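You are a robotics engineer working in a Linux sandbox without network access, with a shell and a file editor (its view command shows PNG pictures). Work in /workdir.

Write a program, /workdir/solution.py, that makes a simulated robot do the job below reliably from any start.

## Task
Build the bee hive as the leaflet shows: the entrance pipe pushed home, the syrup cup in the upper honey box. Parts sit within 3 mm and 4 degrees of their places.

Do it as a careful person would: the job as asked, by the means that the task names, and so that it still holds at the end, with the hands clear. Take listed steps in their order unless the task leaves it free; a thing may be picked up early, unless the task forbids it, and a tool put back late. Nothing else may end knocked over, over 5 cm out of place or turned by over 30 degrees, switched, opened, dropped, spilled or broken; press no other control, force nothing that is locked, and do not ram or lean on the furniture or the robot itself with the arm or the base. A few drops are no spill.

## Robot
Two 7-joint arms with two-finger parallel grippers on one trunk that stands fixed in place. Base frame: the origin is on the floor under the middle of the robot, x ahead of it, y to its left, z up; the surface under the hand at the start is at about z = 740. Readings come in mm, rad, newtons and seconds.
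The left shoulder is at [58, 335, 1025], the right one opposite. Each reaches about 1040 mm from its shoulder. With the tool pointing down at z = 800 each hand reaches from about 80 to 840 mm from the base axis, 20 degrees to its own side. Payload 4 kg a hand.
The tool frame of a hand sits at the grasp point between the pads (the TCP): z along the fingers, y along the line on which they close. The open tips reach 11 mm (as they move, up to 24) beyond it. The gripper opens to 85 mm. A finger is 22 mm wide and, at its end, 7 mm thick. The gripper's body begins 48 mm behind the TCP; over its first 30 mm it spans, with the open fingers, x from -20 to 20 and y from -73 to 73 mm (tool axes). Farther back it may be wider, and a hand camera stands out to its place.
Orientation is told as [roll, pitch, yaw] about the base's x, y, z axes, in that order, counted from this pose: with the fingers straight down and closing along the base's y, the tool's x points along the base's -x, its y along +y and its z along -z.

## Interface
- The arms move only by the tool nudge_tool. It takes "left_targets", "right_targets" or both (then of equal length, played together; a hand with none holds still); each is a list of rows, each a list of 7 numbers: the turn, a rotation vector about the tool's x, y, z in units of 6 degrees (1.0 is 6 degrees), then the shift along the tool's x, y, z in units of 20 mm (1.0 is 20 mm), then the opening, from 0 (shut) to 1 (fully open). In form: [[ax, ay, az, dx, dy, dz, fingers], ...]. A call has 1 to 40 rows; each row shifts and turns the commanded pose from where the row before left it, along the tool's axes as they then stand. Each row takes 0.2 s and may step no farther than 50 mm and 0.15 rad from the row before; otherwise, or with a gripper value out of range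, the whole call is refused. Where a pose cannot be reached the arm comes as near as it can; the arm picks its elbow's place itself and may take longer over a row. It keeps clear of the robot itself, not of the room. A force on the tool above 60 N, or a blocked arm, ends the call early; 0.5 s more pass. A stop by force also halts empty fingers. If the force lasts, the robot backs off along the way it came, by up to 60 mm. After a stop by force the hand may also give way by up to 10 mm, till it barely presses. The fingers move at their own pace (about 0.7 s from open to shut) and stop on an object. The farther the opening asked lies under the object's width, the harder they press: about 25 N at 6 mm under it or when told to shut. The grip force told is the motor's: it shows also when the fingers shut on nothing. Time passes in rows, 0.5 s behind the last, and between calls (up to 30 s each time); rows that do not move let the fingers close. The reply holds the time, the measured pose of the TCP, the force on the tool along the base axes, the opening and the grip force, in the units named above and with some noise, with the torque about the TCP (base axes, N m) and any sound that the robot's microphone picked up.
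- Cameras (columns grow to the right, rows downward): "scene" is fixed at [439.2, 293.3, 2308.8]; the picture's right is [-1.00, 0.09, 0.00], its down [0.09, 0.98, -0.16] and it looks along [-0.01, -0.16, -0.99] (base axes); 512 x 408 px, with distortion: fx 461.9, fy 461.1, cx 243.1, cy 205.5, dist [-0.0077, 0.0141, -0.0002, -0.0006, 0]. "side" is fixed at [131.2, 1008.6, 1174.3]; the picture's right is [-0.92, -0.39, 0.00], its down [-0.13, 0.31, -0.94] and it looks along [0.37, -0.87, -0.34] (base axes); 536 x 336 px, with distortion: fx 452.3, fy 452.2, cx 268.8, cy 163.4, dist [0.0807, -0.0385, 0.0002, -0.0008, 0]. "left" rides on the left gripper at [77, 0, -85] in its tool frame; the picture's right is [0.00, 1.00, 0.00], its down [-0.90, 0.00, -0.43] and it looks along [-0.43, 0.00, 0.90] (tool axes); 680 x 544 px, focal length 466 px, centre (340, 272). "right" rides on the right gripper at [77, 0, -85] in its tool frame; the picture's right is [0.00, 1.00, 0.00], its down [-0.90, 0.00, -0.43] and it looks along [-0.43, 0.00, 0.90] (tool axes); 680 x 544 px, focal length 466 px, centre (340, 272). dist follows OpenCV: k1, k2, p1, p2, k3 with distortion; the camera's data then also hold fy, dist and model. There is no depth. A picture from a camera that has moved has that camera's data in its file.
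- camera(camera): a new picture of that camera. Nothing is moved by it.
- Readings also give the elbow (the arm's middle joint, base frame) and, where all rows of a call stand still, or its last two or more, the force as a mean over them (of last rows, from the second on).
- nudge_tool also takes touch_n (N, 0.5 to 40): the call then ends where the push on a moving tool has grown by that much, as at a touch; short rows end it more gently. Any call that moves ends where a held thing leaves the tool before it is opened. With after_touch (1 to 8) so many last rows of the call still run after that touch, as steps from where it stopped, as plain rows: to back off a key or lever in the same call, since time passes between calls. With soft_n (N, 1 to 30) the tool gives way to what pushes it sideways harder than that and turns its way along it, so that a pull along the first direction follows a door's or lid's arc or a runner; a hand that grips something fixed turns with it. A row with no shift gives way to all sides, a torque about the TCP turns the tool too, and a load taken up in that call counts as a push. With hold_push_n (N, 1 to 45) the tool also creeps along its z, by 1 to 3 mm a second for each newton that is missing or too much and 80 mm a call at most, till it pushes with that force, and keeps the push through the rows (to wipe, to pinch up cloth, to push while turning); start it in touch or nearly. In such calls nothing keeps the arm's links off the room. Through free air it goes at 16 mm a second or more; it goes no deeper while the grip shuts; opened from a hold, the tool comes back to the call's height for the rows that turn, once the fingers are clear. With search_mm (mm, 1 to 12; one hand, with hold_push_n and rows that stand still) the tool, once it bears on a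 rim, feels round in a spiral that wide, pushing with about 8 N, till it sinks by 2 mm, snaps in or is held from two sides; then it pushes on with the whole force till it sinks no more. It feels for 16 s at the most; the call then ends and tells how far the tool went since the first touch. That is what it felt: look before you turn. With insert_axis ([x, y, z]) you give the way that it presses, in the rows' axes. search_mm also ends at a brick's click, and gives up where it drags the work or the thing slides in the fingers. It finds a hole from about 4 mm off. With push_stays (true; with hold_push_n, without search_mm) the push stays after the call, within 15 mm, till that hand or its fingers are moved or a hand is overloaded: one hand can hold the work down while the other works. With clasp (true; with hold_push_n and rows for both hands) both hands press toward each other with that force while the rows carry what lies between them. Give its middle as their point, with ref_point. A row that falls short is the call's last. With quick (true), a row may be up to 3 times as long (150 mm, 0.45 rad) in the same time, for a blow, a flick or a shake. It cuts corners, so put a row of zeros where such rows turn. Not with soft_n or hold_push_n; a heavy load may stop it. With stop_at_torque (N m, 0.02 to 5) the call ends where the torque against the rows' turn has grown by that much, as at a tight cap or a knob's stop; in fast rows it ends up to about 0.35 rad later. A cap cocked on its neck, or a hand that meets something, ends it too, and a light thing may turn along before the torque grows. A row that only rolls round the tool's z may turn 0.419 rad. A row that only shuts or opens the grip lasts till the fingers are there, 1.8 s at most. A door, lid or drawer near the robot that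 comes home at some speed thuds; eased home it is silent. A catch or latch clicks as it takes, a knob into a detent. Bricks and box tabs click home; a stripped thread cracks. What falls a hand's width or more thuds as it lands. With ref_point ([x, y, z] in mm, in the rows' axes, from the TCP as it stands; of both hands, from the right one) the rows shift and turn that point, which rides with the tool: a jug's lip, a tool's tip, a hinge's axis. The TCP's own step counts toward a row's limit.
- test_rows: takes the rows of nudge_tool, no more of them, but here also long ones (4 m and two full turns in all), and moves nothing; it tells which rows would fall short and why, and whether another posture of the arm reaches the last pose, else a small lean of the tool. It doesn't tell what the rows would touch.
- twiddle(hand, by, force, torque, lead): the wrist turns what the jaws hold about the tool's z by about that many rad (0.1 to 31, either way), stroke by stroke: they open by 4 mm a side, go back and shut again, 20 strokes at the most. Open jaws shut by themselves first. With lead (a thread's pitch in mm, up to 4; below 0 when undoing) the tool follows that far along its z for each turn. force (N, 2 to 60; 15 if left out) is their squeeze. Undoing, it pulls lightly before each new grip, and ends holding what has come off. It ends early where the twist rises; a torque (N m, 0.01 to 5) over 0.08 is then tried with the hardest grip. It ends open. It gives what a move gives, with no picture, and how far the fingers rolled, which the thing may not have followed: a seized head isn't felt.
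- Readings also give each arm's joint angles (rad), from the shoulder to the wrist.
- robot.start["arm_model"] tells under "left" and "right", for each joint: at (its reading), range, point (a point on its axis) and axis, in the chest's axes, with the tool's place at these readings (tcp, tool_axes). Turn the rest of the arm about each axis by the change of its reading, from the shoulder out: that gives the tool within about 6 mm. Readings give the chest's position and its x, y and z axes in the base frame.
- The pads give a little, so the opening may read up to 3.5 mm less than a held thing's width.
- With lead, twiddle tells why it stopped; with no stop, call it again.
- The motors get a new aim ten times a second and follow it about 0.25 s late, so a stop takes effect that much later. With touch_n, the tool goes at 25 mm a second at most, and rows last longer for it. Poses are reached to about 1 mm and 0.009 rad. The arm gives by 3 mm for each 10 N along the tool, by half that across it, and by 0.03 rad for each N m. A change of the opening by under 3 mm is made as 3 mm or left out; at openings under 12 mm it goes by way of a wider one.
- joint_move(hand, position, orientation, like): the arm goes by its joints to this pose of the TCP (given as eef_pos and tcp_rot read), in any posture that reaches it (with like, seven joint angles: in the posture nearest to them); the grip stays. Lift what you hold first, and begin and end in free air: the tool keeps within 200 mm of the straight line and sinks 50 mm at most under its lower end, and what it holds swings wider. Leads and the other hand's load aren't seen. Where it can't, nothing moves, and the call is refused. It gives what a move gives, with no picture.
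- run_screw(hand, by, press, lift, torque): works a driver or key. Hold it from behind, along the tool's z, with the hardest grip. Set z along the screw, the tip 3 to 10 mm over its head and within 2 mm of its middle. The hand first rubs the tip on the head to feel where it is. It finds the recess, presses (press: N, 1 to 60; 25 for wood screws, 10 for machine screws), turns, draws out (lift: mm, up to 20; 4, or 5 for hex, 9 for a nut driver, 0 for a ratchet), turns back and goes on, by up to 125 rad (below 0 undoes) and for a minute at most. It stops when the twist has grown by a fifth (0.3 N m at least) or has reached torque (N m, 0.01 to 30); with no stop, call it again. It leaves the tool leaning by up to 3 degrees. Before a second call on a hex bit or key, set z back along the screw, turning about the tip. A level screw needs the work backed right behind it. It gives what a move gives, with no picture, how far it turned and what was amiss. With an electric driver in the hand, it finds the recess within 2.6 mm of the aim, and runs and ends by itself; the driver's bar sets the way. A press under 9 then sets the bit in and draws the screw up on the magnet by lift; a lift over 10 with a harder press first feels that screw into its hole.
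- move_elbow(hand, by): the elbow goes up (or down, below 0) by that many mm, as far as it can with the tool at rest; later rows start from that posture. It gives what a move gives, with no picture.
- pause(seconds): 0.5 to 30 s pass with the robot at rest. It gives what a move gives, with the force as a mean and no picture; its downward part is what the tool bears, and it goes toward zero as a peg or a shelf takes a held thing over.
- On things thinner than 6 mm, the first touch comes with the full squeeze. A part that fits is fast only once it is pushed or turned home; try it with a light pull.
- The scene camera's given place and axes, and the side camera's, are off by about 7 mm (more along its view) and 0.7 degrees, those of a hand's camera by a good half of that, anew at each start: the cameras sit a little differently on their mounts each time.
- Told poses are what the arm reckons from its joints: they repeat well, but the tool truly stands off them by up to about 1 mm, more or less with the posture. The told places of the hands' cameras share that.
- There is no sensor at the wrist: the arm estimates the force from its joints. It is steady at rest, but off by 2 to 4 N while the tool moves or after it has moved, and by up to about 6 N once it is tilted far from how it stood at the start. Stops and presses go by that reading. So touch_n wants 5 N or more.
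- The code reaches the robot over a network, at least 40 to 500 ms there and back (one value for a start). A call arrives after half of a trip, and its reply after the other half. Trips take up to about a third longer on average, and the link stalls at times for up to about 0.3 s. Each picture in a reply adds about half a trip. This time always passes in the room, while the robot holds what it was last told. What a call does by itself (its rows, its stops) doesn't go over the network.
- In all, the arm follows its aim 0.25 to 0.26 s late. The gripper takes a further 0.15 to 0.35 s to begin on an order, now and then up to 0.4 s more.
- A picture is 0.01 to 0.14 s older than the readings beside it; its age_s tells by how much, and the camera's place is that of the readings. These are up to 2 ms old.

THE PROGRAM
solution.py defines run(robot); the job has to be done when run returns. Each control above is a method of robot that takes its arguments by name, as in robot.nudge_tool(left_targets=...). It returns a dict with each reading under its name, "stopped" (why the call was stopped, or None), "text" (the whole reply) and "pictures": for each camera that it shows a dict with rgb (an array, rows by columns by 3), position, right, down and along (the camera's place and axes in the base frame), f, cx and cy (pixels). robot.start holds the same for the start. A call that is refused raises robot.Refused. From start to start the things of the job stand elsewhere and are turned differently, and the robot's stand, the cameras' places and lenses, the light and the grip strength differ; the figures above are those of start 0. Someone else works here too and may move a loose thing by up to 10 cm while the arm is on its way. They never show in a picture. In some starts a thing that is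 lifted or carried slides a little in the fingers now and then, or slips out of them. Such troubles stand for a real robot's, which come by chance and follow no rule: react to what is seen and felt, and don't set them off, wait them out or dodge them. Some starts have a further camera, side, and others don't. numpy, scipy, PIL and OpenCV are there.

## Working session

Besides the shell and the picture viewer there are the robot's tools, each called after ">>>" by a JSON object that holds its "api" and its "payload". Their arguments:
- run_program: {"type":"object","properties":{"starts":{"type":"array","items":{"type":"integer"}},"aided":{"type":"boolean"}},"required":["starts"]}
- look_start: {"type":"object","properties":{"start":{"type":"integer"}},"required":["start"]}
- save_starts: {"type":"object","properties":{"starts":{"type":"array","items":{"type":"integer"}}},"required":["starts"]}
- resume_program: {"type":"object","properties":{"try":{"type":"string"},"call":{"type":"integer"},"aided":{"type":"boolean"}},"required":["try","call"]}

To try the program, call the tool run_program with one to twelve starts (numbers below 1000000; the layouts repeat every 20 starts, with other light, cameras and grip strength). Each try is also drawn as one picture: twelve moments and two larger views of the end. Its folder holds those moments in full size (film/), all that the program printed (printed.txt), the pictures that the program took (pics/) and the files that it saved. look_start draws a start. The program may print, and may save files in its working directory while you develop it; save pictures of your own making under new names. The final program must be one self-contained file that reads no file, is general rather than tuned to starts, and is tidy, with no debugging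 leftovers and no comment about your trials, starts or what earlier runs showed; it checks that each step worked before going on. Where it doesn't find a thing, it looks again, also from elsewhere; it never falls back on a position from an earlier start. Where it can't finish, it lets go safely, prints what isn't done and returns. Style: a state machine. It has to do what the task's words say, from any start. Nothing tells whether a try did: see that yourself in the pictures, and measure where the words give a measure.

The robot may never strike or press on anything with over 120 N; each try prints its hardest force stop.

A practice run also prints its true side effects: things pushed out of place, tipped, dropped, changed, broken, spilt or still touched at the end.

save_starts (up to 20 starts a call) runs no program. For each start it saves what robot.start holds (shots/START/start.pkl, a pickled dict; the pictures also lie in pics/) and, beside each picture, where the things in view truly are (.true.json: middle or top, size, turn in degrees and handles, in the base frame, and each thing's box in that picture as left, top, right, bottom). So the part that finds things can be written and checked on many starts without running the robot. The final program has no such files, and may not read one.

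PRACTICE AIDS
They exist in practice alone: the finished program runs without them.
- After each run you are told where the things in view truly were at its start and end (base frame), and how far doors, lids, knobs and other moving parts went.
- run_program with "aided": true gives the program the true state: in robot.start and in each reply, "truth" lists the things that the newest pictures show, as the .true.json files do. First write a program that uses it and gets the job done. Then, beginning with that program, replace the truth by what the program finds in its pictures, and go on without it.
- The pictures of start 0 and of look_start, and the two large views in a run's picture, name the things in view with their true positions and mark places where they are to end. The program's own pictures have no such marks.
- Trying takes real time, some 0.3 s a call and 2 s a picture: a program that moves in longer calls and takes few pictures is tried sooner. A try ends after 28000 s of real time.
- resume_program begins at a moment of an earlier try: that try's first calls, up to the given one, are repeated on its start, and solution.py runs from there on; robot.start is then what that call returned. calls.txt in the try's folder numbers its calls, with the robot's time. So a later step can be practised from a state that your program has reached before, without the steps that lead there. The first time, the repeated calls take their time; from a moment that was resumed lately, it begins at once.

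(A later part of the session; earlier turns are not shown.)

View /tmp/m.png

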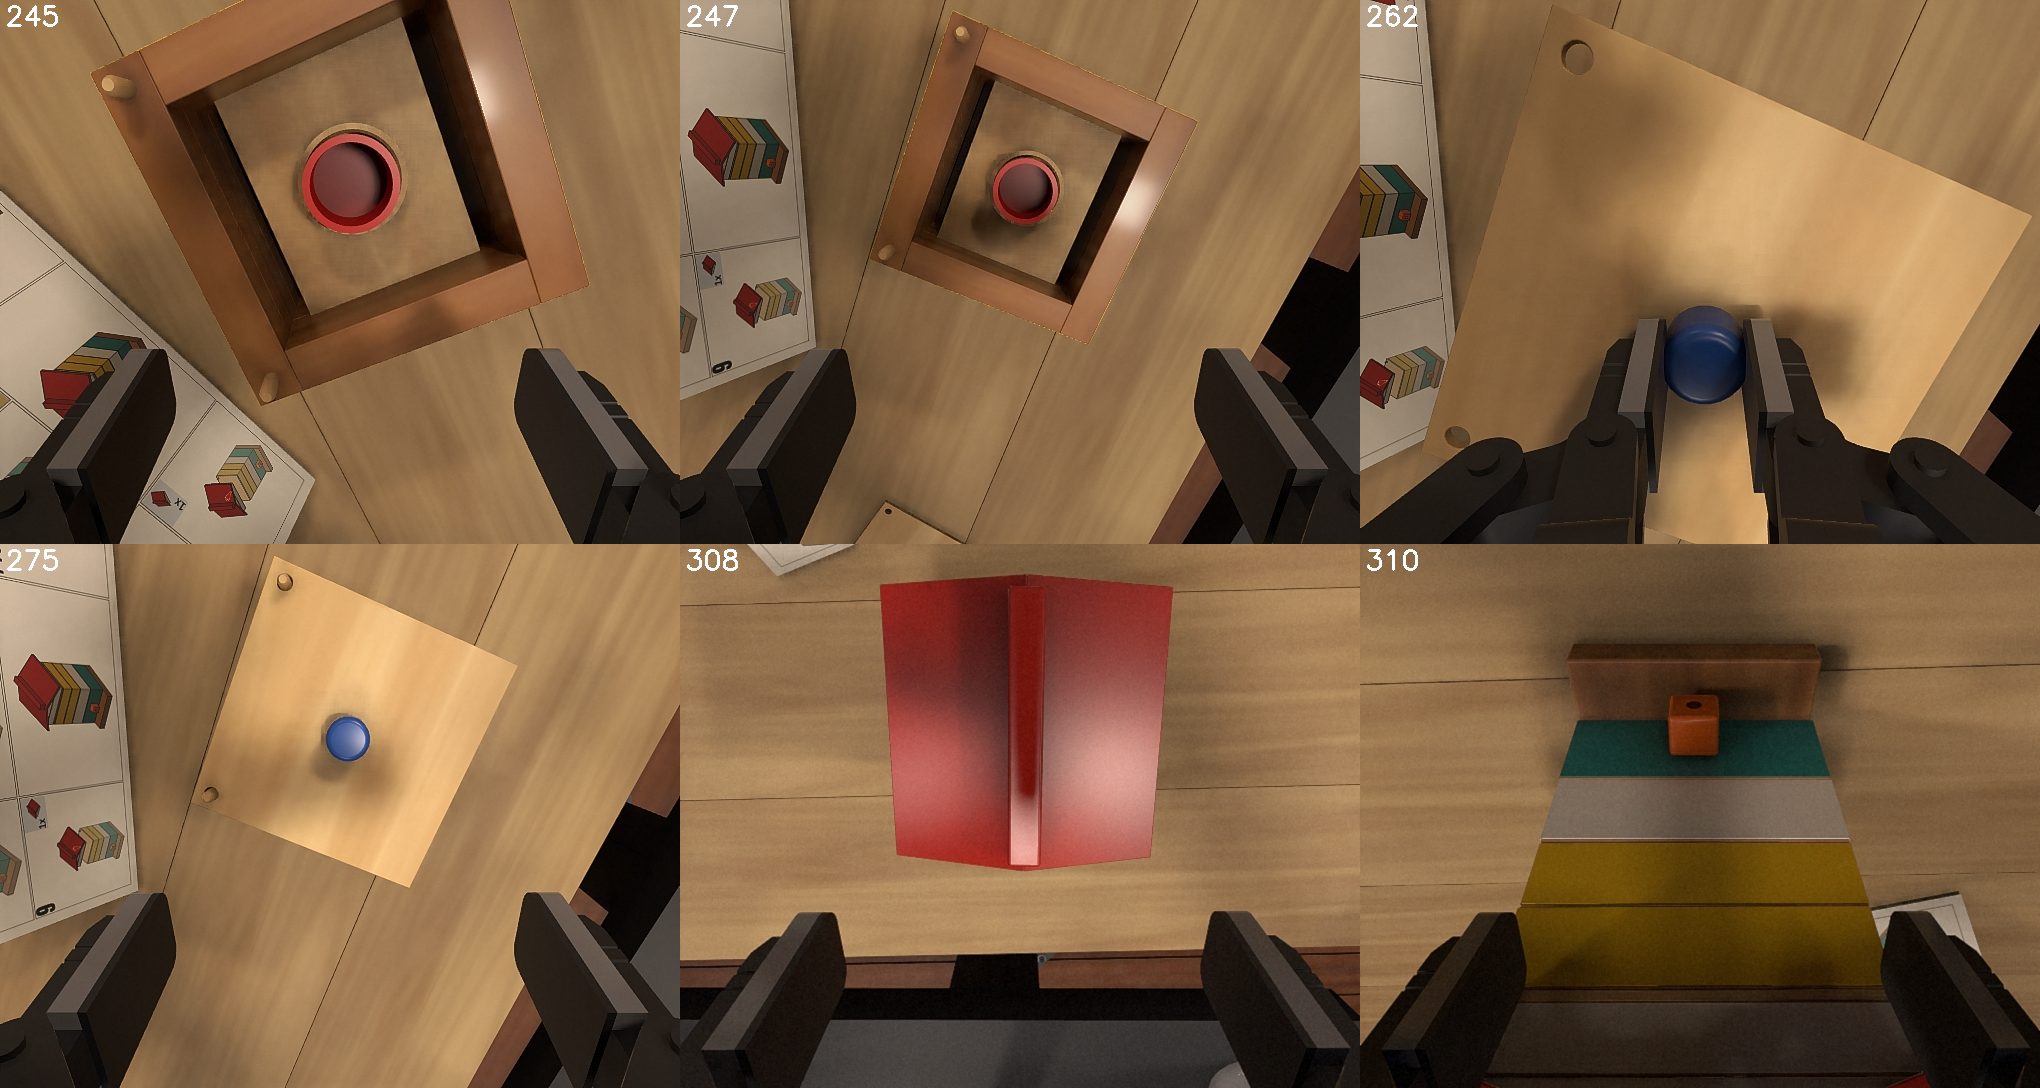

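```bash
cd /workdir && cmp solution.py runs/053_start999998/solution.py && echo same && sed -n 1,40p solution.py && grep -n -i "#.*\(trial\|tried\|earlier run\|start [0-9]\|todo\|debug\|hack\)" solution.py; grep -n "^import\|^from\|print(" solution.py
```

```text
same
"""Builds the bee hive as its leaflet shows.

The hive floor stays where it lies. Onto it go the nest box, the entrance pipe, the brood box, two honey
boxes, the syrup cup, the inner cover and the roof. The parts are found in the hand cameras' pictures by
their colours and measured by fitting their edges. Planner chooses hand and grip, and Builder, the state
machine, takes each part through: choose, inspect, pick, bring, set down or push home, release, verify.

Lengths are in mm and angles in rad. A pose is a 4 x 4 matrix. A part's frame has its origin in the
middle of its underside, z up and y toward the back of the hive, where the pegs are.
"""
import collections
import contextlib
import functools
import itertools

import cv2
import numpy as np
from scipy import ndimage, optimize
from scipy.sparse.csgraph import dijkstra
from scipy.spatial import ConvexHull, KDTree
from scipy.spatial.transform import Rotation

DEG, QUARTER = np.pi / 180, np.pi / 2
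X, Y, Z = np.eye(3)
TABLE_Z = 740.0
HANDS = ("left", "right")
BOXES, SMALL = ("nest", "brood", "honey"), ("cup", "pipe")

HEIGHT = {"floor": 22.0, "nest": 49.2, "brood": 39.0, "honey": 31.1, "cover": 3.1, "cup": 23.8, "roof": 63.6,
          "pipe": 23.7}
HALF, WALL, INNER = 65.1, 56.0, 47.05       # from a box's middle to a wall's outside, middle and inside
PLATE, RING_HEIGHT, PEG_HEIGHT = 3.1, 9.1, 13.3
ENTRANCE_Z, PIPE_TIP = 23.5, 36.0
PLAIN, PEG, KEY = range(3)                  # edges: plain, telling back from front, telling the kind


# ---------------------------------------------------------------- poses

def pose(position=(0, 0, 0), rotation=np.eye(3)):
    matrix = np.eye(4)
11:import collections
12:import contextlib
13:import functools
14:import itertools
16:import cv2
17:import numpy as np
18:from scipy import ndimage, optimize
19:from scipy.sparse.csgraph import dijkstra
20:from scipy.spatial import ConvexHull, KDTree
21:from scipy.spatial.transform import Rotation
1341:                print(f"Setback: {trouble}")
1418:                print(f"The {NAMES[self.part.kind]} is in the way of the {NAMES[hindered.kind]}.")
1565:        print(f"The {NAMES[part.kind]} is in place.")
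1598:            print("The entrance pipe is home.")
1652:        print("Not done: " + ", ".join(NAMES[kind] for kind in self.to_do()) + ".")
1667:        print("The hive is built." if self.pipe_home else "Not done: the entrance pipe is not quite home.")
```

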